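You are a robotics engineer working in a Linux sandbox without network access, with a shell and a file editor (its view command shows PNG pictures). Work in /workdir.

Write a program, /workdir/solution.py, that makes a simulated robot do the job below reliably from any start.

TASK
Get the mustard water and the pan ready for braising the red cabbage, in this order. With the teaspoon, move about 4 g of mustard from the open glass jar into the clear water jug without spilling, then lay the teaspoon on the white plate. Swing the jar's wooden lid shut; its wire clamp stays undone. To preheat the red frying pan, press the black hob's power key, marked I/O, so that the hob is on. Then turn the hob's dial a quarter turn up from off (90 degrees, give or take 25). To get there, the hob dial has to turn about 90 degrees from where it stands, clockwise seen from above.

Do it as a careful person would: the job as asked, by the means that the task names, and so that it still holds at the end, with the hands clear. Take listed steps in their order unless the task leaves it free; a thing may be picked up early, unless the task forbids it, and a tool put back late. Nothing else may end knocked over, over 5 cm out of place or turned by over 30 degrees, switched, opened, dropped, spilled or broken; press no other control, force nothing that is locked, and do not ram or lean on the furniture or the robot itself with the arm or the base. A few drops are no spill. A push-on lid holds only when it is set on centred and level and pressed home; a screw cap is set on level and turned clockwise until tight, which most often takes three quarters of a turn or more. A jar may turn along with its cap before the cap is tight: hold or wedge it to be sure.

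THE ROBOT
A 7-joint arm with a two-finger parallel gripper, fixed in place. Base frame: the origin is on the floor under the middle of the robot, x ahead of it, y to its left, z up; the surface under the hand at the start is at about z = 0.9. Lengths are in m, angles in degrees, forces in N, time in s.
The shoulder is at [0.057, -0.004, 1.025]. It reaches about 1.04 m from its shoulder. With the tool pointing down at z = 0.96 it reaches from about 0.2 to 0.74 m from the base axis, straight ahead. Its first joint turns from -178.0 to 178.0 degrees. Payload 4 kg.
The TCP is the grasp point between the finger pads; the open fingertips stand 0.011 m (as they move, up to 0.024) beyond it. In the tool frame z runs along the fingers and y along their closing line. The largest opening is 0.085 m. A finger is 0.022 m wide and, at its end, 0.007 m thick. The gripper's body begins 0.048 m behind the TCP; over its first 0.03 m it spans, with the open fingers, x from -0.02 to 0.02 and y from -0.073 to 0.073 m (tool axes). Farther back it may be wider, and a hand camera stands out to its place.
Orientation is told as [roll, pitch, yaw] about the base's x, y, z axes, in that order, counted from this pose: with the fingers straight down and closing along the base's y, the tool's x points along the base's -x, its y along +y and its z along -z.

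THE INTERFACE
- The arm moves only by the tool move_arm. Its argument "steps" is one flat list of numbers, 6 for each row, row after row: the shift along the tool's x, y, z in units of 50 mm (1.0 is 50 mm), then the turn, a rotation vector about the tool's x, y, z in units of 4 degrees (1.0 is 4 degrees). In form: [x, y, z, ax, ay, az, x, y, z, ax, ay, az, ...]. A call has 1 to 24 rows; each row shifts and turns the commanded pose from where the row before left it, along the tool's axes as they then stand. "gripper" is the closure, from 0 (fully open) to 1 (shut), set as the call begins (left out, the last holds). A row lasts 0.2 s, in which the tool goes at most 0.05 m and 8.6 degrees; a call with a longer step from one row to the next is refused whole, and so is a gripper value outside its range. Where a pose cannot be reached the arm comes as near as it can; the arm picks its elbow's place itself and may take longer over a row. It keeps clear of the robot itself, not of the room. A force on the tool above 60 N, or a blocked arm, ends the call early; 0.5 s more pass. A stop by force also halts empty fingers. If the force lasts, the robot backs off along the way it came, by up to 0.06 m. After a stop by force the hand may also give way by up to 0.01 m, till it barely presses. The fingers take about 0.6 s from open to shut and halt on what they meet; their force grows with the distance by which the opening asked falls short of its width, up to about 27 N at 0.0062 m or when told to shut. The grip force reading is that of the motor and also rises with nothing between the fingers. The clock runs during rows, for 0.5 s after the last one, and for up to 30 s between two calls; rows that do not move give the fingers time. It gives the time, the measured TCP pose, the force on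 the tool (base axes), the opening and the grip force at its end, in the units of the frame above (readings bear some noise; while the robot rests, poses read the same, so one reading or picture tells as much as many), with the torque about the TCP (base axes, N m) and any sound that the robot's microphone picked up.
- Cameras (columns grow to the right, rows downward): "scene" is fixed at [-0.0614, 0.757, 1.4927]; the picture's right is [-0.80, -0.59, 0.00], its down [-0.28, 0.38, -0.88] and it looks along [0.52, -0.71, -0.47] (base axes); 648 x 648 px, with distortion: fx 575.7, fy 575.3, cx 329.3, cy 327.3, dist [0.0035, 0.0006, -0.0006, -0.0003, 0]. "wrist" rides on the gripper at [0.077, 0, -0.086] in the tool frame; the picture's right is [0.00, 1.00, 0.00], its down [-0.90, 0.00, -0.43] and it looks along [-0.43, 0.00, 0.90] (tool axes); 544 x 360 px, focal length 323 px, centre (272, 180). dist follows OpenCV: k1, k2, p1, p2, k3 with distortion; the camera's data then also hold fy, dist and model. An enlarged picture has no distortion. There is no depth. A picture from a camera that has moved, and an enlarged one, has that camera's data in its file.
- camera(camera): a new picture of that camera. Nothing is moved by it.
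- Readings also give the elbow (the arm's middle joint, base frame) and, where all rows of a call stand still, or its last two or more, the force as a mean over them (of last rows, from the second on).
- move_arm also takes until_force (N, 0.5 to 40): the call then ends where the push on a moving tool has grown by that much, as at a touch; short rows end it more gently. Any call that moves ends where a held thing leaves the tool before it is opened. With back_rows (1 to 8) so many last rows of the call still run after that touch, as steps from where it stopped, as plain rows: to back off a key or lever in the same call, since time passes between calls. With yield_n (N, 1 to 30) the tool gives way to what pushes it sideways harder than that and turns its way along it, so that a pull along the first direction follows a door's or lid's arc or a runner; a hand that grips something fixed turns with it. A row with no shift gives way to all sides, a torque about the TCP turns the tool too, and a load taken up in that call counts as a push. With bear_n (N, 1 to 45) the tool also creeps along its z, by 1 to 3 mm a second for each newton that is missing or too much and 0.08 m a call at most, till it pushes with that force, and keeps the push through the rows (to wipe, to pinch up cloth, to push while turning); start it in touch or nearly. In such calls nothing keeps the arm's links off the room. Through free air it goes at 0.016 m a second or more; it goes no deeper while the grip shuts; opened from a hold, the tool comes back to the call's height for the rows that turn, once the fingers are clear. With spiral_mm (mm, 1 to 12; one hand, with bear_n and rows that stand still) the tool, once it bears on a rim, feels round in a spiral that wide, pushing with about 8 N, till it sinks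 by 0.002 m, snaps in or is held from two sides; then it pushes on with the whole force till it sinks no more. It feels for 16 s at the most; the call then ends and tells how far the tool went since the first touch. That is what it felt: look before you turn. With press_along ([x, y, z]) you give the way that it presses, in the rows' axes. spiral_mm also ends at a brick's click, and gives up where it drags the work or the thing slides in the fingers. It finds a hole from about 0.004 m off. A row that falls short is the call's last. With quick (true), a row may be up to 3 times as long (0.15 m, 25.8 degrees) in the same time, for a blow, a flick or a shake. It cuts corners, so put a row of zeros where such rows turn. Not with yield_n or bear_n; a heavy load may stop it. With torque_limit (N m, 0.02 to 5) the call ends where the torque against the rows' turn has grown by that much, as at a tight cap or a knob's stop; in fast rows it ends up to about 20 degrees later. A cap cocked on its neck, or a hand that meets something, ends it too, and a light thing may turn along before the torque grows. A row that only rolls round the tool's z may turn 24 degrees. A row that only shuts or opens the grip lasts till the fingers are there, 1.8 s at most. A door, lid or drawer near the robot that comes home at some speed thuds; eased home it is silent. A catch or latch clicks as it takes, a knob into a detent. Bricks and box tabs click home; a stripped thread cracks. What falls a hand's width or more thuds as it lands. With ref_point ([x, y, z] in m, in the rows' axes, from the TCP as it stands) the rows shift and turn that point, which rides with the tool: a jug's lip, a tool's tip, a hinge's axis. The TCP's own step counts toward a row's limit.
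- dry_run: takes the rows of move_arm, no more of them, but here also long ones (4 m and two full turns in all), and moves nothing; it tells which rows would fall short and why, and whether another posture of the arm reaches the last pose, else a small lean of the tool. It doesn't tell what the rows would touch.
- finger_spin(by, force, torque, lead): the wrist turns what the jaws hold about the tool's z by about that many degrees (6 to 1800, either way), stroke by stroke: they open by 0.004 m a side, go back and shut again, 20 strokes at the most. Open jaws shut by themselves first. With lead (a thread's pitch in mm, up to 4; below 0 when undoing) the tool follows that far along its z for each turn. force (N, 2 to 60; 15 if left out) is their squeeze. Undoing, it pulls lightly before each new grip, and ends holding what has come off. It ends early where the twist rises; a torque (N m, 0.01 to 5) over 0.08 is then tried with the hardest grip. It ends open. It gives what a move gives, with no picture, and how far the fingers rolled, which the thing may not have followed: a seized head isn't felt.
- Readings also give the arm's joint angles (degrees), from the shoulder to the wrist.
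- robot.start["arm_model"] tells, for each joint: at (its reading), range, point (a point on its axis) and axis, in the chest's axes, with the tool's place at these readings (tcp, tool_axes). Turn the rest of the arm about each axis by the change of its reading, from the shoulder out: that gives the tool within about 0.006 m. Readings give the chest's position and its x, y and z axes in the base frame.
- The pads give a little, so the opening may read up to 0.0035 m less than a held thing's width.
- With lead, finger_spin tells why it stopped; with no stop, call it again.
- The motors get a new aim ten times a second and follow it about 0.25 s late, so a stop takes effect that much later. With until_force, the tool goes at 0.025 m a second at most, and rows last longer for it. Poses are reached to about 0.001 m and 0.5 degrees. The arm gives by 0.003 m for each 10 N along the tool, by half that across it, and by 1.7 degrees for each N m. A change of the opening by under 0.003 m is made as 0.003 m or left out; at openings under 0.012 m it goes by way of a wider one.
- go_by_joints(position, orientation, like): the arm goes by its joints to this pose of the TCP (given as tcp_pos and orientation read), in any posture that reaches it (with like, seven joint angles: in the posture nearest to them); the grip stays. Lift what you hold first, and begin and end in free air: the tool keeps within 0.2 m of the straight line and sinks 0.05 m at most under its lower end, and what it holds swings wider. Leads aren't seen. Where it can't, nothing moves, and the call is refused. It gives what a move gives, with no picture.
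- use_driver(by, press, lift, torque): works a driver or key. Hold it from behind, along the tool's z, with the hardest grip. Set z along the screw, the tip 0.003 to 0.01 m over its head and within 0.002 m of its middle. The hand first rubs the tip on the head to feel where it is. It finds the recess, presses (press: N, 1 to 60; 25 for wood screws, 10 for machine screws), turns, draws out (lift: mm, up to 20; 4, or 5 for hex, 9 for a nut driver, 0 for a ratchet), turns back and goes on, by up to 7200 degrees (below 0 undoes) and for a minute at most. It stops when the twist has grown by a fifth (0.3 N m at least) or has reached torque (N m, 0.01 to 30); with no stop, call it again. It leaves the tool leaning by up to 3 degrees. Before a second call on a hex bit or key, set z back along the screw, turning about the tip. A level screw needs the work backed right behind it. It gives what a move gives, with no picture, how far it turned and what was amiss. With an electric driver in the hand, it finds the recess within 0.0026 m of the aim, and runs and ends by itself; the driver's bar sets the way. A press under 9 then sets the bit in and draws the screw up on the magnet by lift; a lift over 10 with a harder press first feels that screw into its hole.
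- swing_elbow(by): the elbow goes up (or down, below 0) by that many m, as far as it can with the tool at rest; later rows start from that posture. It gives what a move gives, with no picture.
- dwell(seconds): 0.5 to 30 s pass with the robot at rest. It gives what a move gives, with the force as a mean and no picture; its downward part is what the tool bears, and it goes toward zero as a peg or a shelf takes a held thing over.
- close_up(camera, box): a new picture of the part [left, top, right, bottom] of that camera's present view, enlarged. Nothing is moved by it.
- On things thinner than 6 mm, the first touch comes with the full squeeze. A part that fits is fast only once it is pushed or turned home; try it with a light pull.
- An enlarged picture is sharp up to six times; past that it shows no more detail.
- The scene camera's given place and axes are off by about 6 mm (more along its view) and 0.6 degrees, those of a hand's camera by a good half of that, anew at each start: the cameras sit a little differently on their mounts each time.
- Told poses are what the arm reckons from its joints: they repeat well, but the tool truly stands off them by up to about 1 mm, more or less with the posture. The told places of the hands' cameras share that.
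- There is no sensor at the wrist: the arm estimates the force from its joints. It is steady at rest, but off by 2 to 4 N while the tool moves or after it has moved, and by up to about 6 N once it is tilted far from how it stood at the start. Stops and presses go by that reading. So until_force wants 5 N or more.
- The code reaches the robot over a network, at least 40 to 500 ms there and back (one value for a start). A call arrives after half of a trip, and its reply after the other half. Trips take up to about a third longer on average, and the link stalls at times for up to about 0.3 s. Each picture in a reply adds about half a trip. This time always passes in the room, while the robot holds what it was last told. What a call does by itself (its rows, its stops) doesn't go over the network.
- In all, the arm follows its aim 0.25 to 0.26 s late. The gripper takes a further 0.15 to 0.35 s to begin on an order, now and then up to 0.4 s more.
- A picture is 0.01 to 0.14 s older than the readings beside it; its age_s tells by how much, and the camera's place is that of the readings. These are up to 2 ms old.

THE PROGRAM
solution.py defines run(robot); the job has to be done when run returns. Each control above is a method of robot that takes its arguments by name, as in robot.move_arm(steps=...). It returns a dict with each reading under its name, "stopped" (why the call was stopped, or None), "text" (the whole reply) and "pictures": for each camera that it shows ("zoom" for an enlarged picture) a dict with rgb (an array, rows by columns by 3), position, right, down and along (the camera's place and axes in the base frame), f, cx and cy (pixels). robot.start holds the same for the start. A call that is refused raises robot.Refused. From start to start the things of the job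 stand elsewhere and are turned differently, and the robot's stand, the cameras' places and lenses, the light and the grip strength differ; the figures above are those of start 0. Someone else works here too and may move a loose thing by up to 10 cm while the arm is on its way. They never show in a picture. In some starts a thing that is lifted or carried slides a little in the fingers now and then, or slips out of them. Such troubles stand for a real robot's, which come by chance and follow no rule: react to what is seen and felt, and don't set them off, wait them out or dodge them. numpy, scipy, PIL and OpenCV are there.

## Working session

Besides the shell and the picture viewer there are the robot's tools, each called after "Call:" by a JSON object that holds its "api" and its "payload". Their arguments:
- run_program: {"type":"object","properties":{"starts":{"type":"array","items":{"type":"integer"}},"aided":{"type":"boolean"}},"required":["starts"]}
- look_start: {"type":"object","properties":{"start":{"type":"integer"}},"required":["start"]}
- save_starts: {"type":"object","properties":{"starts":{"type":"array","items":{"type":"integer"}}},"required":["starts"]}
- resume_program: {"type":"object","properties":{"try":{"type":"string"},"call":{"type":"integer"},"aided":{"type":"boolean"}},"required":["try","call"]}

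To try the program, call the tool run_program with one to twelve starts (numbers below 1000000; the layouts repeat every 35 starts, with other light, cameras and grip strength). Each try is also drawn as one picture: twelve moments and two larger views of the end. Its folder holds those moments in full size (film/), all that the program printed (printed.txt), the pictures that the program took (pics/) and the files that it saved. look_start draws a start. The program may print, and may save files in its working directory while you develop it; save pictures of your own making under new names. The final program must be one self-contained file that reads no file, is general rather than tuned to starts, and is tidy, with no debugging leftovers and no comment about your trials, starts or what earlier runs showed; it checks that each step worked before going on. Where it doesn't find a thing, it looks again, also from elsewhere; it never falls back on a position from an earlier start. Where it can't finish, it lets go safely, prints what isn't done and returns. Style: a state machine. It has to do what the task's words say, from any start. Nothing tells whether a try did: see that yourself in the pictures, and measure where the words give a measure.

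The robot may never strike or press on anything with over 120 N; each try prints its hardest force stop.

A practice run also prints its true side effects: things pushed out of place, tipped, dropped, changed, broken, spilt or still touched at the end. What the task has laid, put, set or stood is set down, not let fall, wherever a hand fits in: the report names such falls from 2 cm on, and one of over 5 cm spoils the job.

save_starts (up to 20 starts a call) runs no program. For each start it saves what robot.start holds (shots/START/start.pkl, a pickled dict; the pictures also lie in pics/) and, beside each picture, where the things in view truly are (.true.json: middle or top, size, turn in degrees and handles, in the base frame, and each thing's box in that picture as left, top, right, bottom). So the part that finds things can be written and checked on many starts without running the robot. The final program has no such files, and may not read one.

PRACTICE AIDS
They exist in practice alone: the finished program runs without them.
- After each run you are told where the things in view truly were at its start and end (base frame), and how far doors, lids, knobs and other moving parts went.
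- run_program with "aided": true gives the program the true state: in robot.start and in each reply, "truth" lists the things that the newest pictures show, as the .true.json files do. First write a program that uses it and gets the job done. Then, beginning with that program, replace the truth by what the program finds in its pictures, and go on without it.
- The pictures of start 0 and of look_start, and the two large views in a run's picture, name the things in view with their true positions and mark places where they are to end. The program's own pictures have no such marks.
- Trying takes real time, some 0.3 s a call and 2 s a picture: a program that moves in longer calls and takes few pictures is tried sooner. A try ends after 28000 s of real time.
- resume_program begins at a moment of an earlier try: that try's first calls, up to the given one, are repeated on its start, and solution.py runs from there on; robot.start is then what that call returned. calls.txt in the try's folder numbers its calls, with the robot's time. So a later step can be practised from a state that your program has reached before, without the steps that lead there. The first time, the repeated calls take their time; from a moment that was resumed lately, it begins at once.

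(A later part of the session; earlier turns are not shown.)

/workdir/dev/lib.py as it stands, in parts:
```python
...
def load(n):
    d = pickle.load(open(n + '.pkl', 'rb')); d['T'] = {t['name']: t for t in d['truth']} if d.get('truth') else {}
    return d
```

View /workdir/view/a.png

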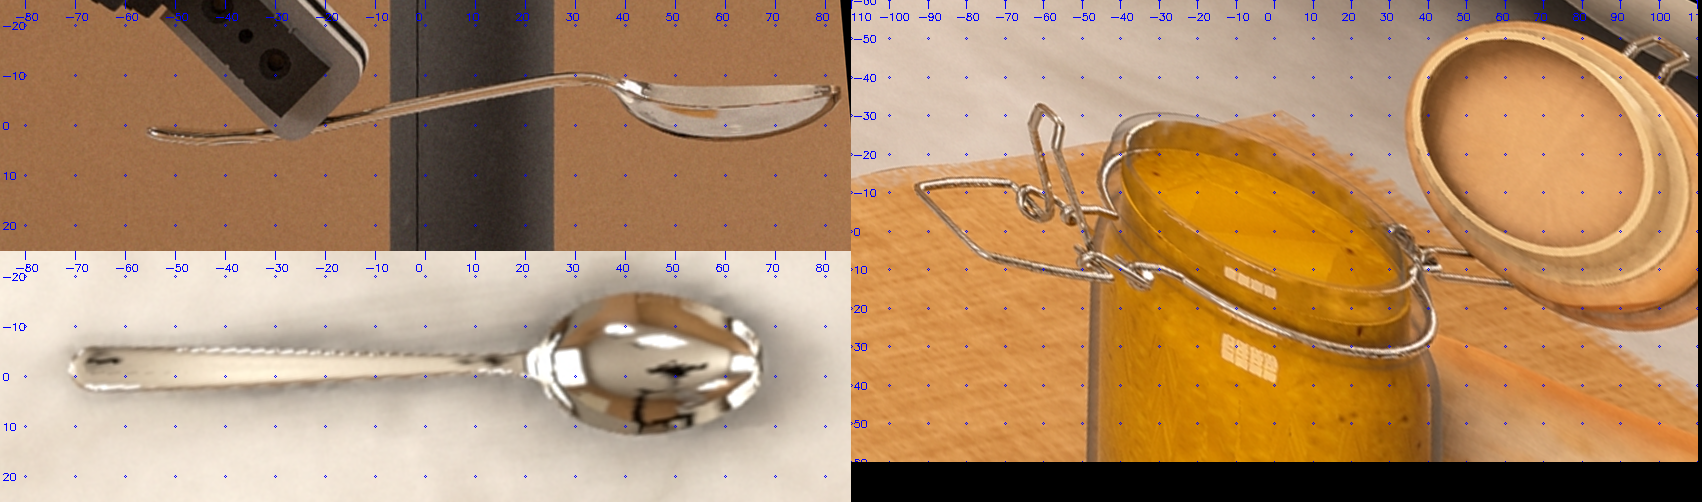

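View /workdir/view/b.png

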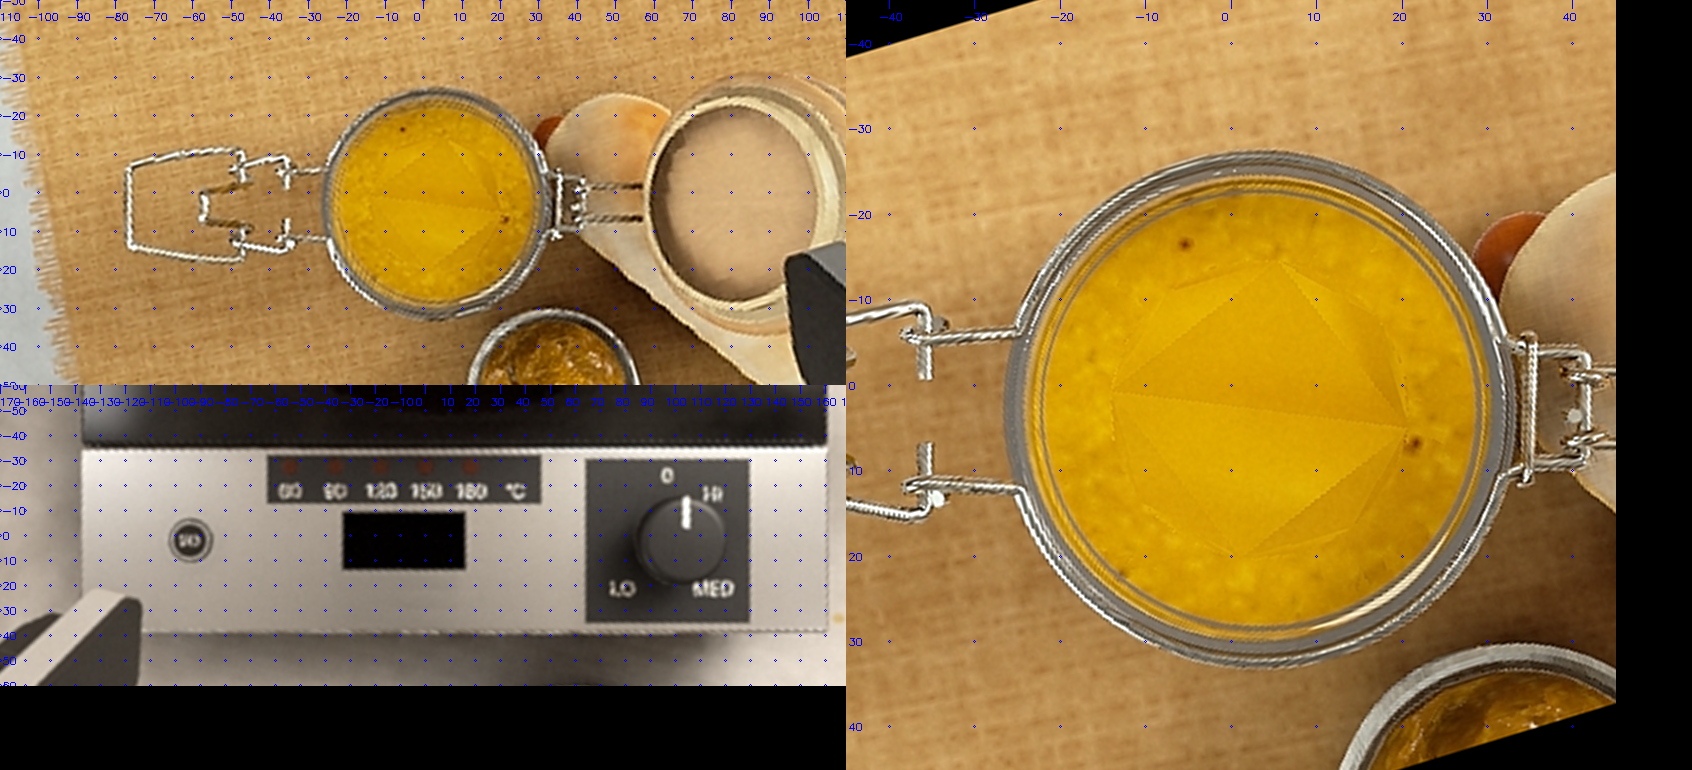

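```bash
cd /workdir; cat > dev/clear.py <<'E'
import numpy as np
S=np.array([-69.5,-55,-40,-25,-10,0,15,20,24,26,30,36,44,50,56,62,66,69.5])
UNDER=np.array([1.5,0,1.5,4,7,8.6,11.3,11,9.5,7.5,4.5,2,0.4,0,0.6,2.5,5,9.5])
HW=np.array([3,4.2,4,3.5,3,2.5,1.9,2,3.5,6.5,10.5,13.2,14.3,13.7,12,9.2,6,2])
s=np.linspace(-69.5,69.5,280); u=np.interp(s,S,UNDER); w=np.interp(s,S,HW)
pts=[np.c_[s-47.5,0*s,u-9.6]]
b=s>24
for f in (0.5,0.8,1): pts.append(np.c_[s[b]-47.5,f*w[b],(u[b]-9.6)*(1-f*f)])
P=np.vstack(pts)
def clear(x,z,ph):
    c,sn=np.cos(np.radians(ph)),np.sin(np.radians(ph))
    X=x+P[:,0]*c+P[:,2]*sn; Z=z-P[:,0]*sn+P[:,2]*c
    r=np.hypot(X,P[:,1])
    dr=np.maximum(np.maximum(25.3-r,r-27),0); dz=np.maximum(Z,0)
    d=np.hypot(dr,dz)
    if ((r>25.3)&(Z<0)).any(): return -1
    return d.min()
if __name__=='__main__':
  print('z\\ph',list(range(0,50,5)))
  for z in range(12,-28,-3):
    row=''
    for ph in range(0,50,5):
        xs=np.arange(-8,12,0.5); c=[clear(x,z,ph) for x in xs]; i=int(np.argmax(c))
        row+=' %4.1f@%4.1f'%(c[i],xs[i]) if c[i]>0 else '     -    '
    print('%3d'%z,row)
E
python3 dev/clear.py
```

```text
z\ph [0, 5, 10, 15, 20, 25, 30, 35, 40, 45]
 12  10.1@ 0.0 10.3@-1.5 10.5@-3.0 10.5@-4.5 10.9@-5.5 11.4@-6.0 12.0@-6.0 12.6@-5.5 13.3@-5.0 14.1@-4.5
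  9      -      8.0@-1.5  8.2@-3.0  8.6@-4.0  9.1@-4.5  9.7@-4.5 10.6@-4.5 11.6@-4.5 12.3@-4.0 13.1@-3.5
  6      -      5.9@-1.0  6.2@-2.5  6.9@-3.0  7.7@-3.5  8.7@-3.5  9.5@-3.5 10.3@-3.5 11.3@-3.0 12.2@-3.0
  3      -      3.9@-0.5  4.8@-1.5  5.6@-2.0  6.5@-2.0  7.4@-2.5  8.5@-2.5  9.4@-2.5 10.3@-2.0 11.4@-2.0
  0      -         -      3.6@-0.5  4.5@-1.0  5.5@-1.0  6.4@-1.5  7.5@-1.5  8.7@-1.5  9.7@-1.5 10.6@-1.0
 -3      -         -      2.5@ 1.0  3.7@ 0.0  4.6@-0.5  5.8@-0.5  6.6@-0.5  7.7@-0.5  8.8@-0.5 10.1@-0.5
 -6      -         -      0.5@ 3.0  2.4@ 1.5  3.9@ 0.5  5.0@ 0.0  6.1@ 0.0  7.2@ 0.0  8.3@ 0.0  9.6@ 0.0
 -9      -         -         -      0.4@ 3.5  2.4@ 2.0  4.1@ 1.0  5.6@ 0.5  6.7@ 0.0  8.0@ 0.0  9.2@ 0.0
-12      -         -         -         -      0.4@ 4.0  2.4@ 2.5  4.5@ 1.5  6.2@ 1.0  7.8@ 0.5  9.1@ 0.5
-15      -         -         -         -         -      0.6@ 4.5  2.8@ 3.0  5.0@ 2.0  6.9@ 1.0  8.9@ 0.5
-18      -         -         -         -         -         -      0.8@ 5.0  3.2@ 4.0  5.6@ 2.5  7.9@ 1.5
-21      -         -         -         -         -         -         -      1.3@ 5.5  3.9@ 4.5  6.3@ 3.0
-24      -         -         -         -         -         -         -         -      2.2@ 6.0  4.7@ 4.5
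-27      -         -         -         -         -         -         -         -      0.4@ 7.5  3.2@ 6.5
```

```bash
cd /workdir; ls; ls dev runs view | head -100; cat dev/lib.py
```

```text
dev
pics
runs
shots
solution.py
start0
view
dev:
clear.py
e1.py
e2.py
e3.py
e4.py
e5.py
e6.py
e7.py
kin.py
lib.py
mont.py

runs:
002_start0
003_start1
004_start1
005_start1
006_start1
007_start2
008_start0
008_start1
008_start10
008_start11
008_start12
008_start13
008_start17
008_start3
008_start5

view:
a.png
b.png
import numpy as np, cv2, pickle, json
from scipy.spatial.transform import Rotation as Rot
np.set_printoptions(precision=4, suppress=True, linewidth=160)
DOWN = np.diag([-1.0, 1.0, -1.0])
def rx(a): return Rot.from_euler('x', a, degrees=True).as_matrix()
def ry(a): return Rot.from_euler('y', a, degrees=True).as_matrix()
def rz(a): return Rot.from_euler('z', a, degrees=True).as_matrix()
def ori(yaw=0, pitch=0, roll=0): return rz(yaw) @ ry(pitch) @ rx(roll) @ DOWN
def rpy(R): return Rot.from_matrix(R @ DOWN.T).as_euler('xyz', degrees=True)
def V(*a): return np.array(a, float)
CAM = V(0.077, 0, -0.086)
CAM_ALONG = V(-0.4314, 0, 0.9022)

class Arm:
    def __init__(s, robot):
        s.robot = robot; s.take(robot.start); s.n = 0
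    def take(s, r):
        s.last = r
        s.p = np.array(r['tcp_pos'], float)
        s.R = Rot.from_euler('xyz', r['orientation'], degrees=True).as_matrix() @ DOWN
        return r
    def rows(s, poses):
        p, R, out = s.p, s.R, []
        for q, Q in poses:
            out.append(np.r_[R.T @ (q - p) / 0.05, Rot.from_matrix(R.T @ Q).as_rotvec(degrees=True) / 4])
            p, R = q, Q
        return out
    def line(s, p0, R0, p1, R1, step=0.04, turn=7.5, ref=None):
        ref = np.zeros(3) if ref is None else ref
        rv = Rot.from_matrix(R0.T @ R1).as_rotvec()
        a, b = p0 + R0 @ ref, p1 + R1 @ ref
        d = np.linalg.norm(b - a) + np.linalg.norm(rv) * np.linalg.norm(ref)
        n = int(max(1, np.ceil(d / step), np.ceil(np.degrees(np.linalg.norm(rv)) / turn)))
        out = []
        for k in range(1, n + 1):
            Q = R0 @ Rot.from_rotvec(rv * k / n).as_matrix()
            out.append((a + (b - a) * k / n - Q @ ref, Q))
        return out
    def run(s, poses, **kw):
        for i in range(0, len(poses), 24):
            rows = s.rows(poses[i:i + 24])
            r = s.take(s.robot.move_arm(steps=[float(x) for x in np.concatenate(rows)], **kw))
            if r['stopped']: print('STOPPED', r['stopped']); break
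        return r
    def go(s, p, R=None, step=0.04, turn=7.5, ref=None, **kw):
        R = s.R if R is None else R
        r = s.run(s.line(s.p, s.R, np.array(p, float), R, step, turn, ref), **kw)
        e = np.linalg.norm(s.p - p); a = np.degrees(Rot.from_matrix(s.R.T @ R).magnitude())
        print('go', np.array(p), rpy(R).round(1), 'err %.1f mm %.1f deg' % (e * 1000, a), 'F', r['force'], 'w', r['width'], 'q', r['joint angles'], 't', r['t'])
        return r
    def grip(s, g, n=5):
        return s.take(s.robot.move_arm(steps=[0.0] * 6 * n, gripper=g))
    def aim(s, target, dist, yaw=0, pitch=0, roll=0):
        R = ori(yaw, pitch, roll)
        return s.go(np.array(target) - R @ (CAM + CAM_ALONG * dist), R)
    def snap(s, name, cam='wrist', box=None):
        r = s.robot.camera(camera=cam) if box is None else s.robot.close_up(camera=cam, box=[int(b) for b in box])
        pic = r['pictures'].get('zoom') or r['pictures'][cam]
        cv2.imwrite(name + '.png', pic['rgb'][:, :, ::-1])
        pickle.dump(dict(pic=pic, p=s.p, R=s.R, truth=r.get('truth')), open(name + '.pkl', 'wb'))
        return pic
def project(pic, P):
    d = np.asarray(P, float) - pic['position']
    z = d @ pic['along']
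    return np.stack([pic['cx'] + pic['f'] * (d @ pic['right']) / z, pic['cy'] + pic['f'] * (d @ pic['down']) / z], -1)
def things(r):
    t = r['truth']
    t = t['things'] if isinstance(t, dict) else t
    return {x['name']: x for x in t}
def zoom(arm, name, P, size, cam='scene'):
    pic = arm.robot.camera(camera=cam)['pictures'][cam]
    u, v = project(pic, P); h = size / 2 * pic['f'] / ((np.array(P) - pic['position']) @ pic['along'])
    H, W = pic['rgb'].shape[:2]
    return arm.snap(name, cam, [max(0, u - h), max(0, v - h), min(W, u + h), min(H, v + h)])
def dirv(az): return V(np.cos(np.radians(az)), np.sin(np.radians(az)), 0)
def tilted(az, th):
    d = dirv(az); t = np.radians(th)
    z = np.cos(t) * V(0, 0, -1) + np.sin(t) * d; x = np.cos(t) * d + np.sin(t) * V(0, 0, 1)
    return np.c_[x, np.cross(z, x), z]
def joints_to(a, p, R, like):
    r = a.take(a.robot.go_by_joints(position=[float(x) for x in p], orientation=[float(x) for x in rpy(R)], like=[float(x) for x in like]))
    print('joints', p, r['stopped'], r['joint angles'], r['t'], a.p)
    return r
SH = V(0.06, 0, 1.0247); L1, L2, L3 = 0.4207, 0.3144, 0.3095
def posture(p, R):
    w = p - L3 * R[:, 2] - SH
    D = np.linalg.norm(w)
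    q1 = np.degrees(np.arctan2(w[1], w[0]))
    q4 = np.arccos(np.clip((D * D - L1 * L1 - L2 * L2) / (2 * L1 * L2), -1, 1))
    q2 = np.arctan2(np.hypot(w[0], w[1]), w[2]) - np.arctan2(L2 * np.sin(q4), L1 + L2 * np.cos(q4))
    M = (rz(q1) @ ry(np.degrees(q2 + q4))).T @ R @ rz(180)
    a, b, c = Rot.from_matrix(M).as_euler('ZYZ', degrees=True)
    return np.array([q1, np.degrees(q2), 0, np.degrees(q4), -a, b, -c]), D
def viewpose(target, dist, az, tilt):
    R = tilted(az, tilt)
    return np.array(target) - R @ (CAM + CAM_ALONG * dist), R
def plane(pic, origin, ex, ey, nx, ny):
    """rectify: pixel (i,j) -> origin + i*ex + j*ey"""
    M = np.array([pic['right'], pic['down'], pic['along']])
    Kc = np.array([[pic['f'], 0, pic['cx'] - 0.5], [0, pic['f'], pic['cy'] - 0.5], [0, 0, 1]])
    H = Kc @ M @ np.c_[ex, ey, origin - pic['position']]
    return cv2.warpPerspective(pic['rgb'], H, (nx, ny), flags=cv2.INTER_CUBIC | cv2.WARP_INVERSE_MAP)
def gridview(pic, c, ex, ey, hx, hy, res, every=0.01):
    nx, ny = int(2 * hx / res) + 1, int(2 * hy / res) + 1
    im = plane(pic, c - hx * ex - hy * ey, ex * res, ey * res, nx, ny)[:, :, ::-1].copy()
    for a in np.arange(-int(hx / every), int(hx / every) + 1) * every:
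        i = int(round((a + hx) / res)); cv2.line(im, (i, 0), (i, 8), (255, 0, 0), 1); cv2.putText(im, '%d' % round(a * 1000), (i - 10, 20), 0, 0.35, (255, 0, 0))
        for b in np.arange(-int(hy / every), int(hy / every) + 1) * every:
            cv2.circle(im, (i, int(round((b + hy) / res))), 1, (255, 0, 0))
    for b in np.arange(-int(hy / every), int(hy / every) + 1) * every:
        cv2.putText(im, '%d' % round(b * 1000), (2, int(round((b + hy) / res)) + 4), 0, 0.35, (255, 0, 0))
    return im
def load(n):
    d = pickle.load(open(n + '.pkl', 'rb')); d['T'] = {t['name']: t for t in d['truth']} if d.get('truth') else {}
    return d
```

```bash
cd /workdir; cat dev/kin.py; for f in dev/e3.py dev/e4.py dev/e5.py dev/e6.py dev/e7.py; do echo "#### $f"; cat $f; done; cat dev/clear.py; nproc; free -g
```

```text
class Kin:
    def __init__(s, start):
        m = start['arm_model']
        s.at = np.array(m['at']); s.lo, s.hi = np.array(m['range']).T
        C = np.array(start['chest axes']).T; c = np.array(start['chest position'])
        s.pt = np.array(m['point']) @ C.T + c
        ax = np.array(m['axis']) @ C.T; s.ax = ax / np.linalg.norm(ax, axis=1)[:, None]
        s.tcp = C @ np.array(m['tcp']) + c
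        s.R0 = Rot.from_matrix(C @ np.array(m['tool_axes']).T).as_matrix()
    def fk(s, q):
        Rs = Rot.from_rotvec(s.ax * np.radians(q - s.at)[:, None]).as_matrix()
        R, t = np.eye(3), np.zeros(3); P, A = [], []
        for i in range(7):
            P.append(R @ s.pt[i] + t); A.append(R @ s.ax[i])
            t = t + R @ (s.pt[i] - Rs[i] @ s.pt[i]); R = R @ Rs[i]
        return R @ s.tcp + t, R @ s.R0, np.array(P), np.array(A)
    def ik(s, p, R, q, margin=3, it=60):
        q = np.array(q, float)
        for k in range(it):
            pp, RR, P, A = s.fk(q)
            e = np.r_[p - pp, 0.3 * Rot.from_matrix(R @ RR.T).as_rotvec()]
            if np.linalg.norm(e) < 2e-4: return q, 0.0
            J = np.r_[np.cross(A, pp - P).T, 0.3 * A.T]
            for _ in range(3):
                dq = J.T @ np.linalg.solve(J @ J.T + 1e-3 * np.eye(6), e)
                bad = ((q <= s.lo + margin) & (dq < 0)) | ((q >= s.hi - margin) & (dq > 0))
                if not bad.any(): break
                J[:, bad] = 0
            dq = np.degrees(dq); dq *= min(1, 15 / max(1e-9, np.abs(dq).max()))
            q = np.clip(q + dq, s.lo + margin, s.hi - margin)
        return q, np.linalg.norm(e)
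#### dev/e3.py
def run(robot):
    a = Arm(robot); K = Kin(robot.start)
    print(robot.start.keys())
    jar = V(0.6477, 0.360, 1.013); jug = V(0.32, 0.128, 1.045) - 0.0265 * dirv(-171)
    R = tilted(22, 45)
    bowl = R.T @ (V(0.329, 0.428, 1.061) + 0.048 * dirv(22) - V(0.2834, 0.4092, 1.077))
    print('bowl', bowl)
    def put(b, az, pitch, roll=0, **kw):
        R = tilted(az, 45 - pitch)
        R = Rot.from_rotvec(np.radians(roll) * (R @ V(np.sqrt(.5), 0, np.sqrt(.5)))).as_matrix() @ R
        return a.go(b - R @ bowl, R, ref=bowl, **kw)
    def look(n, P, size=0.12):
        r = robot.camera(camera='wrist'); print(n, things(r).get('teaspoon'))
        a.snap('w' + n, 'wrist', [272 - 90, 10, 272 + 90, 130])
        zoom(a, 's' + n, P, size)
    az = 20
    put(jar + V(0, 0, 0.08), az, 0)
    put(jar + V(0, 0, 0.03), az, 35)
    look('0', jar)
    put(jar + V(0, 0, -0.02), az, 35, step=0.008)
    look('1', jar)
    put(jar + V(0, 0, 0.002), az, 10, step=0.005, turn=3)
    look('2', jar)
    put(jar + V(0, 0, 0.04), az, 0, step=0.008, turn=3)
    look('3', jar + V(0,0,0.03))
    put(jar + V(0, 0, 0.08), az, 0, step=0.008, turn=3)
    put(jug + V(0, 0, 0.05), -50, 0, step=0.015, turn=3)
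    look('4', jug, 0.2)
    for k, pitch in enumerate((30, 60, 80)):
        put(jug + V(0, 0, -0.01), -50, pitch, step=0.015, turn=5)
        robot.dwell(seconds=2)
        look(str(5 + k), jug - V(0,0,0.05), 0.25)
#### dev/e4.py
def run(robot):
    a = Arm(robot)
    R = tilted(22, 45)
    bowl = R.T @ (V(0.329, 0.428, 1.061) + 0.048 * dirv(22) - V(0.2834, 0.4092, 1.077))
    def put(b, az, pitch, roll=0, **kw):
        R = tilted(az, 45 - pitch)
        return a.go(b - R @ bowl, R, ref=bowl, **kw)
    P = V(0.45, 0.55, 0.9)
    put(P + V(0, 0, 0.2), 20, 0, step=0.015)
    put(P + V(0, 0, 0.04), 20, 0, step=0.015)
    put(P + V(0, 0, 0.04), 20, 80, step=0.015)
    robot.dwell(seconds=4)
    zoom(a, 's1', P, 0.08)
    put(P + V(-0.03, 0, 0.1), 20, 45, step=0.015)
    zoom(a, 'w1', P, 0.08, 'wrist')
#### dev/e5.py
def run(robot):
    a = Arm(robot)
    jar = V(0.650, 0.351, 1.013)
    R = tilted(22, 45)
    bowl = R.T @ (V(0.329, 0.428, 1.061) + 0.048 * dirv(22) - V(0.2834, 0.4092, 1.077))
    def put(b, az, pitch, roll=0, **kw):
        R = tilted(az, 45 - pitch)
        return a.go(b - R @ bowl, R, ref=bowl, **kw)
    def dish(n):
        r = robot.camera(camera='scene'); T = things(r)
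        print(n, r.get('t'), [(T[k]['centre'],T[k].get('yaw')) for k in ('little mustard dish','clip-top mustard jar') if k in T])
    az = 20
    put(jar + V(0, 0, 0.08), az, 0); dish('a')
    put(jar + V(0, 0, 0.03), az, 35); dish('b')
    put(jar + V(0, 0, -0.004), az, 35, step=0.008); dish('c')
    robot.dwell(seconds=3); dish('c2')
    put(jar + V(0, 0, -0.012), az, 35, step=0.008); dish('d')
    zoom(a, 's1', jar, 0.12)
    robot.dwell(seconds=3); dish('d2')
    put(jar + V(0, 0, 0.008), az, 15, step=0.005, turn=3); dish('e')
    put(jar + V(0, 0, 0.03), az, 0, step=0.008, turn=3); dish('f')
    zoom(a, 's2', jar, 0.12)
    a.snap('w2', 'wrist', [272 - 90, 10, 272 + 90, 130])
    for k in range(8):
        robot.dwell(seconds=15); dish(k)
    zoom(a, 's3', jar, 0.12)
    a.snap('w3', 'wrist', [272 - 90, 10, 272 + 90, 130])
#### dev/e6.py
def run(robot):
    a = Arm(robot); K = Kin(robot.start)
    T = things(robot.start)
    piv = V(*T['wooden jar lid']['pivot']); ax = V(*T['wooden jar lid']['axis']); ax /= np.linalg.norm(ax)
    inw = np.cross(V(0, 0, 1), ax); up = V(0, 0, 1)
    az = np.degrees(np.arctan2(ax[1], ax[0]))
    R = tilted(az, 45)
    tip = V(0, 0, 0.018)
    def state(n):
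        r = robot.camera(camera='scene'); T = things(r)
        print(n, T['wooden jar lid']['now'], [(T[k]['centre'],T[k].get('yaw')) for k in ('little mustard dish','clip-top mustard jar') if k in T])
    def at(ang, u, w):
        c, s = np.cos(np.radians(ang)), np.sin(np.radians(ang))
        return piv + (u * c - w * s) * inw + (u * s + w * c) * up
    a.grip(1.0)
    P = piv - 0.09 * inw + 0.03 * up
    p = P + 0.1 * up - R @ tip
    q, e = K.ik(p, R, [30, 30, 0, 90, 0, 60, 0])
    joints_to(a, p, R, q)
    a.go(P - R @ tip, R)
    zoom(a, 's0', piv + 0.03 * up, 0.25)
    for k, ang in enumerate((115, 100, 85, 70, 55, 40, 25, 10)):
        r = a.go(at(ang, 0.055, 0.038) - R @ tip, R, step=0.004)
        state(ang); print([l for l in r['text'].split('\n') if 'sound' in l or 'heard' in l])
        if k in (1, 3, 5, 7): zoom(a, 's%d' % ang, piv + 0.03 * up, 0.25)
    r = a.go(at(0, 0.045, 0.03) - R @ tip, R, step=0.004, until_force=6); print(r['text'])
    state('pressed')
    a.go(a.p + V(0, 0, 0.08), R)
    zoom(a, 's9', piv + 0.03 * up, 0.25)
    a.snap('w9')
    state('end')
    key = V(*T['hob power key']['handles'][0]); dial = V(*T['hob dial']['pivot'])
    R = tilted(0, 0)
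    a.go(key + V(0, 0, 0.15), R)
    a.go(key + V(0, 0, 0.04), R)
    r = a.go(key + V(0, 0, 0.015), R, step=0.003, until_force=6); print(r['text'])
    r = a.go(key + V(0, 0, 0.10), R); print(r['text'])
    a.grip(0)
    a.aim(key + V(0, -0.09, 0), 0.22, 180)
    a.snap('w10'); state('key')
    a.go(dial + V(0, 0, 0.08), R)
    a.grip(0.4)
    a.go(dial + V(0, 0, 0.03), R)
    zoom(a, 's11', dial + 0.03 * up, 0.15)
    r = a.grip(1); print(r['width'])
    r = a.go(a.p, rz(-90) @ R); print(r['text'])
    a.grip(0.4)
    a.go(a.p + V(0, 0, 0.1))
    a.grip(0)
    a.aim(key + V(0, -0.09, 0), 0.22, 180)
    a.snap('w12'); state('dial')
#### dev/e7.py
def run(robot):
    a = Arm(robot)
    T = things(robot.start)
    first = True
    for k, az in enumerate((55, 20, -15, -50)):
        R = tilted(az, 35)
        p = SH * V(1, 1, 0) + 0.45 * dirv(az) + V(0, 0, 1.45) - R @ CAM
        if first:
            rows = a.rows([(p, R)])
            r = robot.dry_run(steps=[float(x) for x in np.concatenate(rows)]); print(r)
            joints_to(a, p, R, posture(p, R)[0]); first = False
        else: a.go(p, R)
        a.snap('look%d' % k)
    def view(name, P, dist, tilt=25.5, zoomsize=None):
        P = np.array(P); az = np.degrees(np.arctan2(P[1], P[0] - 0.06))
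        p, R = viewpose(P, dist, az, tilt)
        while posture(p, R)[1] > 0.715:
            tilt += 2; p, R = viewpose(P, dist, az, tilt)
        a.go(p, R); print(name, tilt, posture(p, R)[0])
        pic = a.snap(name)
        if zoomsize:
            u, v = project(pic, P); h = zoomsize / 2 * pic['f'] / dist
            a.snap(name + '_z', 'wrist', [u - 1.511 * h, v - h, u + 1.511 * h, v + h])
    view('plate', T['side plate']['centre'], 0.36)
    k, d = V(*T['hob power key']['centre']), V(*T['hob dial']['centre'])
    view('hob', (k + d) / 2, 0.28)
    view('jug', V(*T['water jug']['centre'][:2], 0.94), 0.36)
    view('jar', V(*T['clip-top mustard jar']['centre'][:2], 1.01), 0.24, zoomsize=0.1)
    view('spoon', T['teaspoon']['centre'], 0.35, zoomsize=0.17)
import numpy as np
S=np.array([-69.5,-55,-40,-25,-10,0,15,20,24,26,30,36,44,50,56,62,66,69.5])
UNDER=np.array([1.5,0,1.5,4,7,8.6,11.3,11,9.5,7.5,4.5,2,0.4,0,0.6,2.5,5,9.5])
HW=np.array([3,4.2,4,3.5,3,2.5,1.9,2,3.5,6.5,10.5,13.2,14.3,13.7,12,9.2,6,2])
s=np.linspace(-69.5,69.5,280); u=np.interp(s,S,UNDER); w=np.interp(s,S,HW)
pts=[np.c_[s-47.5,0*s,u-9.6]]
b=s>24
for f in (0.5,0.8,1): pts.append(np.c_[s[b]-47.5,f*w[b],(u[b]-9.6)*(1-f*f)])
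P=np.vstack(pts)
def clear(x,z,ph):
    c,sn=np.cos(np.radians(ph)),np.sin(np.radians(ph))
    X=x+P[:,0]*c+P[:,2]*sn; Z=z-P[:,0]*sn+P[:,2]*c
    r=np.hypot(X,P[:,1])
    dr=np.maximum(np.maximum(25.3-r,r-27),0); dz=np.maximum(Z,0)
    d=np.hypot(dr,dz)
    if ((r>25.3)&(Z<0)).any(): return -1
    return d.min()
if __name__=='__main__':
  print('z\\ph',list(range(0,50,5)))
  for z in range(12,-28,-3):
    row=''
    for ph in range(0,50,5):
        xs=np.arange(-8,12,0.5); c=[clear(x,z,ph) for x in xs]; i=int(np.argmax(c))
        row+=' %4.1f@%4.1f'%(c[i],xs[i]) if c[i]>0 else '     -    '
    print('%3d'%z,row)
2
               total        used        free      shared  buff/cache   available
Mem:               3           0           3           0           0           3
Swap:              0           0           0
```

```bash
cd /workdir; cat dev/e1.py dev/e2.py dev/mont.py; ls runs/008_start0 runs/003_start1 runs/003_start1/pics; cat runs/003_start1/calls.txt; python3 - <<'E'
import pickle,json
d=pickle.load(open('shots/0/start.pkl','rb'))
print(d.keys())
t=json.load(open([__import__('glob').glob('shots/0/pics/*scene*.true.json')][0][0]))
print(json.dumps(t)[:5000])
E
```

```text
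def run(robot):
    a = Arm(robot)
    T = things(robot.start)
    print(robot.start['truth'])
    jar = V(*T['clip-top mustard jar']['centre']); sp = V(*T['teaspoon']['centre'])
    zoom(a, 'sc_jar', jar + V(0,0,0.03), 0.22)
    zoom(a, 'sc_spoon', sp, 0.18)
    zoom(a, 'sc_jug', T['water jug']['centre'], 0.22)
    r = a.aim(T['hob dial']['centre'], 0.2, 0)
    print(r['text']); print(r.keys(), r['pictures'].keys())
    a.snap('w_dial')
    zoom(a, 'z_dial', T['hob dial']['centre'], 0.1, 'wrist')
    a.aim(T['hob power key']['centre'], 0.2, 0)
    a.snap('w_key')
    zoom(a, 'z_key', T['hob power key']['centre'], 0.1, 'wrist')
    a.go(a.p + V(0,0,0.1))
    top = V(jar[0], jar[1], 1.0)
    r = a.aim(top, 0.22, 25)
    a.snap('w_jar'); print(r['truth'])
    zoom(a, 'z_jar', top, 0.16, 'wrist')
    a.aim(top, 0.2, 25, -30)
    a.snap('w_jar2')
    zoom(a, 'z_jar2', top, 0.16, 'wrist')
    a.go(a.p + V(0,0,0.1))
    a.aim(sp+V(0,0,0), 0.3, 0, 20)
    a.snap('w_spoon')
    zoom(a, 'z_spoon', sp, 0.16, 'wrist')
def run(robot):
    a = Arm(robot); K = Kin(robot.start)
    T = things(robot.start)
    sp = V(*T['teaspoon']['centre']); yaw = T['teaspoon']['yaw']; d = dirv(yaw)
    R = tilted(yaw, 45)
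    g = sp - 0.04 * d; g[2] = 0.9
    p = g - R @ V(-0.011, 0, 0.024)
    q, e = K.ik(p + V(0, 0, 0.1), R, [-np.degrees(np.arctan2(p[1], p[0] - .06)) * -1, 30, 0, 90, 0, 60, 0])
    print(q, e)
    joints_to(a, p + V(0, 0, 0.1), R, q)
    a.snap('w0')
    a.grip(0.7)
    a.go(p + V(0, 0, 0.02), R)
    a.snap('w1')
    zoom(a, 's1', sp, 0.18)
    r = a.go(p + V(0, 0, -0.005), R, until_force=6)
    print('touch', a.p, p)
    a.go(a.p + V(0, 0, 0.0015), R)
    zoom(a, 's2', sp, 0.18)
    r = a.grip(1.0, 6); print(r['width'], r['grasp_force'], r['force'], things(r)['teaspoon'])
    zoom(a, 's3', sp, 0.18)
    a.snap('w3')
    a.go(a.p + V(0, 0, 0.15), R)
    a.snap('w4')
    r = robot.camera(camera='scene'); print(things(r)['teaspoon'], a.p)
    zoom(a, 's4', things(r)['teaspoon']['centre'], 0.18)
    # side view for the scene camera
    sc = robot.start['pictures']['scene']['position']
    pp = V(0.5, 0.35, 1.3)
    v = sc - pp; az = np.degrees(np.arctan2(v[1], v[0])) + 90
    a.go(pp, tilted(az, 45))
    r = robot.camera(camera='scene'); print(things(r)['teaspoon'], a.p)
    zoom(a, 's5', things(r)['teaspoon']['centre'], 0.18)
import sys, cv2, numpy as np
def mont(files, out, cols=3, scale=1.0):
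    ims=[cv2.imread(f) if isinstance(f,str) else f for f in files]
    h=max(i.shape[0] for i in ims); w=max(i.shape[1] for i in ims)
    rows=(len(ims)+cols-1)//cols
    M=np.zeros((rows*h,cols*w,3),np.uint8)
    for k,i in enumerate(ims):
        M[(k//cols)*h:(k//cols)*h+i.shape[0],(k%cols)*w:(k%cols)*w+i.shape[1]]=i
    if scale!=1: M=cv2.resize(M,None,fx=scale,fy=scale,interpolation=cv2.INTER_AREA if scale<1 else cv2.INTER_CUBIC)
    cv2.imwrite(out,M)
if __name__=='__main__':
    mont(sys.argv[4:],sys.argv[1],int(sys.argv[2]),float(sys.argv[3]))
runs/003_start1:
calls.txt
film
film.png
pics
printed.txt
s1.pkl
s1.png
s2.pkl
s2.png
s3.pkl
s3.png
s4.pkl
s4.png
s5.pkl
s5.png
solution.py
w0.pkl
w0.png
w1.pkl
w1.png
w3.pkl
w3.png
w4.pkl
w4.png

runs/003_start1/pics:
000_scene.json
000_scene.png
000_wrist.json
000_wrist.png
003_wrist.json
003_wrist.png
006_wrist.json
006_wrist.png
007_zoom.json
007_zoom.png
011_zoom.json
011_zoom.png
013_zoom.json
013_zoom.png
014_wrist.json
014_wrist.png
017_wrist.json
017_wrist.png
018_scene.json
018_scene.png
019_zoom.json
019_zoom.png
021_scene.json
021_scene.png
022_zoom.json
022_zoom.png

runs/008_start0:
calls.txt
film
film.png
hob.pkl
hob.png
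jar.pkl
jar.png
jar_z.pkl
jar_z.png
jug.pkl
jug.png
look0.pkl
look0.png
look1.pkl
look1.png
look2.pkl
look2.png
look3.pkl
look3.png
pics
plate.pkl
plate.png
printed.txt
solution.py
spoon.pkl
spoon.png
spoon_z.pkl
spoon_z.png
1 13.5 s go_by_joints
2 13.6 s camera
3 16.1 s move_arm
4 17.2 s move_arm
5 17.3 s camera
6 17.4 s close_up
7 19.4 s move_arm
8 20.2 s move_arm
9 20.3 s close_up
10 22.6 s move_arm
11 22.7 s close_up
12 22.9 s camera
13 24.6 s move_arm
14 24.7 s camera
15 24.9 s camera
16 25.1 s close_up
17 29.8 s move_arm
18 29.9 s camera
19 30.1 s close_up
dict_keys(['stopped', 'text', 't', 'tcp_pos', 'orientation', 'force', 'ft_torque', 'width', 'grasp_force', 'joint angles', 'elbow', 'chest position', 'chest axes', 'pictures', 'arm_model'])
{"time_s": 0.0, "things": [{"name": "teaspoon", "centre": [0.26, 0.294, 0.907], "size": [0.14, 0.029, 0.014], "yaw": -101.0, "tilt": 0, "foot_top_z": [0.9, 0.914], "handles": [[0.264, 0.313, 0.907]], "box": [298, 487, 376, 548]}, {"name": "clip-top mustard jar", "centre": [0.65, 0.351, 0.957], "size": [0.084, 0.065, 0.112], "yaw": -76.0, "tilt": 0, "foot_top_z": [0.901, 1.013], "box": [89, 364, 146, 444]}, {"name": "water jug", "centre": [0.329, 0.067, 0.972], "size": [0.173, 0.12, 0.145], "yaw": -115.0, "tilt": 0, "foot_top_z": [0.9, 1.045], "handles": [[0.295, -0.006, 0.98]], "box": [338, 329, 433, 440]}, {"name": "side plate", "centre": [0.344, -0.195, 0.91], "size": [0.2, 0.197, 0.02], "yaw": 3.0, "tilt": 0, "foot_top_z": [0.9, 0.92], "box": [396, 322, 496, 372]}, {"name": "wooden jar lid", "centre": [0.67, 0.272, 1.022], "handles": [[0.672, 0.265, 1.031]], "moves": "turns", "axis": [0.97, 0.25, 0.0], "pivot": [0.66, 0.311, 1.001], "now": 125.0, "shut_open": [0.0, 125.0], "box": [127, 321, 165, 372]}, {"name": "hob power key",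 "centre": [0.587, -0.145, 0.952], "handles": [[0.587, -0.145, 0.953]], "moves": "slides", "axis": [0.0, 0.0, -1.0], "now": -0.0, "shut_open": [0.0, 0.002], "box": [329, 306, 337, 310]}, {"name": "hob dial", "centre": [0.587, -0.335, 0.965], "handles": [[0.587, -0.335, 0.969]], "moves": "turns", "axis": [0.0, 0.0, -1.0], "pivot": [0.587, -0.335, 0.953], "now": 0.0, "shut_open": [0.0, 235.0], "box": [373, 270, 387, 281]}, {"name": "red frying pan", "centre": [0.746, -0.339, 0.995], "size": [0.447, 0.256, 0.086], "yaw": -108.0, "tilt": 0, "foot_top_z": [0.952, 1.038], "handles": [[0.701, -0.478, 1.024]], "box": [241, 217, 397, 289]}, {"name": "linen drawer", "centre": [0.406, -0.327, 0.768], "handles": [[0.186, -0.327, 0.793]], "moves": "slides", "axis": [-1.0, 0.0, 0.0], "now": 0.0, "shut_open": [0.0, 0.34], "box": [460, 343, 555, 477]}, {"name": "glass hob", "centre": [0.735, -0.25, 0.926], "size": [0.3, 0.37, 0.052], "yaw": -90.0, "tilt": 0, "foot_top_z": [0.9, 0.952], "box": [210, 260, 406, 335]}]}
```

View /workdir/start0/pics/000_scene.png

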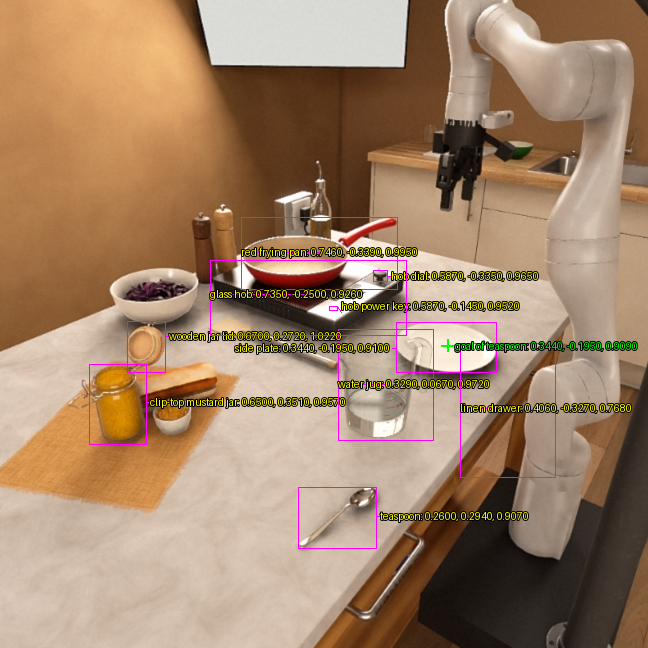

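```bash
cd /workdir; python3 dev/mont.py view/a.png 3 0.9 runs/008_start0/{look0,look1,look2,look3,plate,hob,jug,jar,jar_z,spoon,spoon_z}.png runs/003_start1/w4.png; python3 - <<'E'
import json,glob
for s in range(20):
    T={}
    for f in glob.glob(f'shots/{s}/pics/*.true.json'):
        for t in json.load(open(f))['things']: T[t['name']]=t
    g=lambda n:(T[n]['centre'][:2],T[n].get('yaw')) if n in T else None
    print(s,'spoon',g('teaspoon'),'jug',g('water jug'),'plate',g('side plate'),'jar',g('clip-top mustard jar'))
E
```

```text
0 spoon ([0.26, 0.294], -101.0) jug ([0.329, 0.067], -115.0) plate ([0.344, -0.195], 3.0) jar ([0.65, 0.351], -76.0)
1 spoon ([0.329, 0.429], 22.0) jug ([0.32, 0.128], -171.0) plate ([0.38, -0.205], -172.0) jar ([0.65, 0.351], -76.0)
2 spoon ([0.296, 0.474], -48.0) jug ([0.316, 0.108], -161.0) plate ([0.348, -0.113], -91.0) jar ([0.65, 0.351], -76.0)
3 spoon ([0.283, 0.319], 121.0) jug ([0.344, 0.088], -54.0) plate ([0.36, -0.311], -38.0) jar ([0.65, 0.351], -76.0)
4 spoon ([0.372, 0.604], 148.0) jug ([0.378, 0.202], 1.0) plate ([0.4, -0.192], -25.0) jar ([0.65, 0.401], -76.0)
5 spoon ([0.416, 0.401], -95.0) jug ([0.352, 0.007], 100.0) plate ([0.439, -0.278], -144.0) jar ([0.7, 0.351], -76.0)
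6 spoon ([0.299, 0.5], -66.0) jug ([0.318, 0.043], -23.0) plate ([0.364, -0.321], 33.0) jar ([0.65, 0.401], -76.0)
7 spoon ([0.241, 0.399], 85.0) jug ([0.334, 0.111], 121.0) plate ([0.362, -0.226], 35.0) jar ([0.65, 0.351], -76.0)
8 spoon ([0.232, 0.472], 56.0) jug ([0.346, 0.157], 158.0) plate ([0.35, -0.187], 99.0) jar ([0.65, 0.401], -76.0)
9 spoon ([0.406, 0.401], 96.0) jug ([0.366, 0.105], -94.0) plate ([0.371, -0.192], 174.0) jar ([0.65, 0.351], -76.0)
10 spoon ([0.343, 0.405], 142.0) jug ([0.327, 0.206], -13.0) plate ([0.393, -0.252], 13.0) jar ([0.65, 0.351], -76.0)
11 spoon ([0.435, 0.257], -21.0) jug ([0.343, -0.015], -101.0) plate ([0.437, -0.247], -99.0) jar ([0.7, 0.301], -76.0)
12 spoon ([0.382, 0.126], -43.0) jug ([0.339, -0.099], 9.0) plate ([0.389, -0.435], -121.0) jar ([0.65, 0.151], -76.0)
13 spoon ([0.442, 0.438], 131.0) jug ([0.344, 0.25], -99.0) plate ([0.472, -0.204], -84.0) jar ([0.7, 0.451], -76.0)
14 spoon ([0.27, 0.29], 101.0) jug ([0.34, 0.099], -19.0) plate ([0.425, -0.316], 177.0) jar ([0.65, 0.351], -76.0)
15 spoon ([0.393, 0.441], -129.0) jug ([0.349, 0.042], -13.0) plate ([0.398, -0.223], 7.0) jar ([0.65, 0.301], -76.0)
16 spoon ([0.232, 0.254], 92.0) jug ([0.367, 0.073], 175.0) plate ([0.351, -0.226], 76.0) jar ([0.65, 0.351], -76.0)
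17 spoon ([0.416, 0.519], -83.0) jug ([0.282, 0.33], 97.0) plate ([0.325, -0.274], -88.0) jar ([0.65, 0.351], -76.0)
18 spoon ([0.368, 0.426], -175.0) jug ([0.335, 0.093], 145.0) plate ([0.377, -0.225], -48.0) jar ([0.65, 0.351], -76.0)
19 spoon ([0.334, 0.43], 120.0) jug ([0.328, 0.143], 162.0) plate ([0.411, -0.188], -106.0) jar ([0.65, 0.351], -76.0)
```

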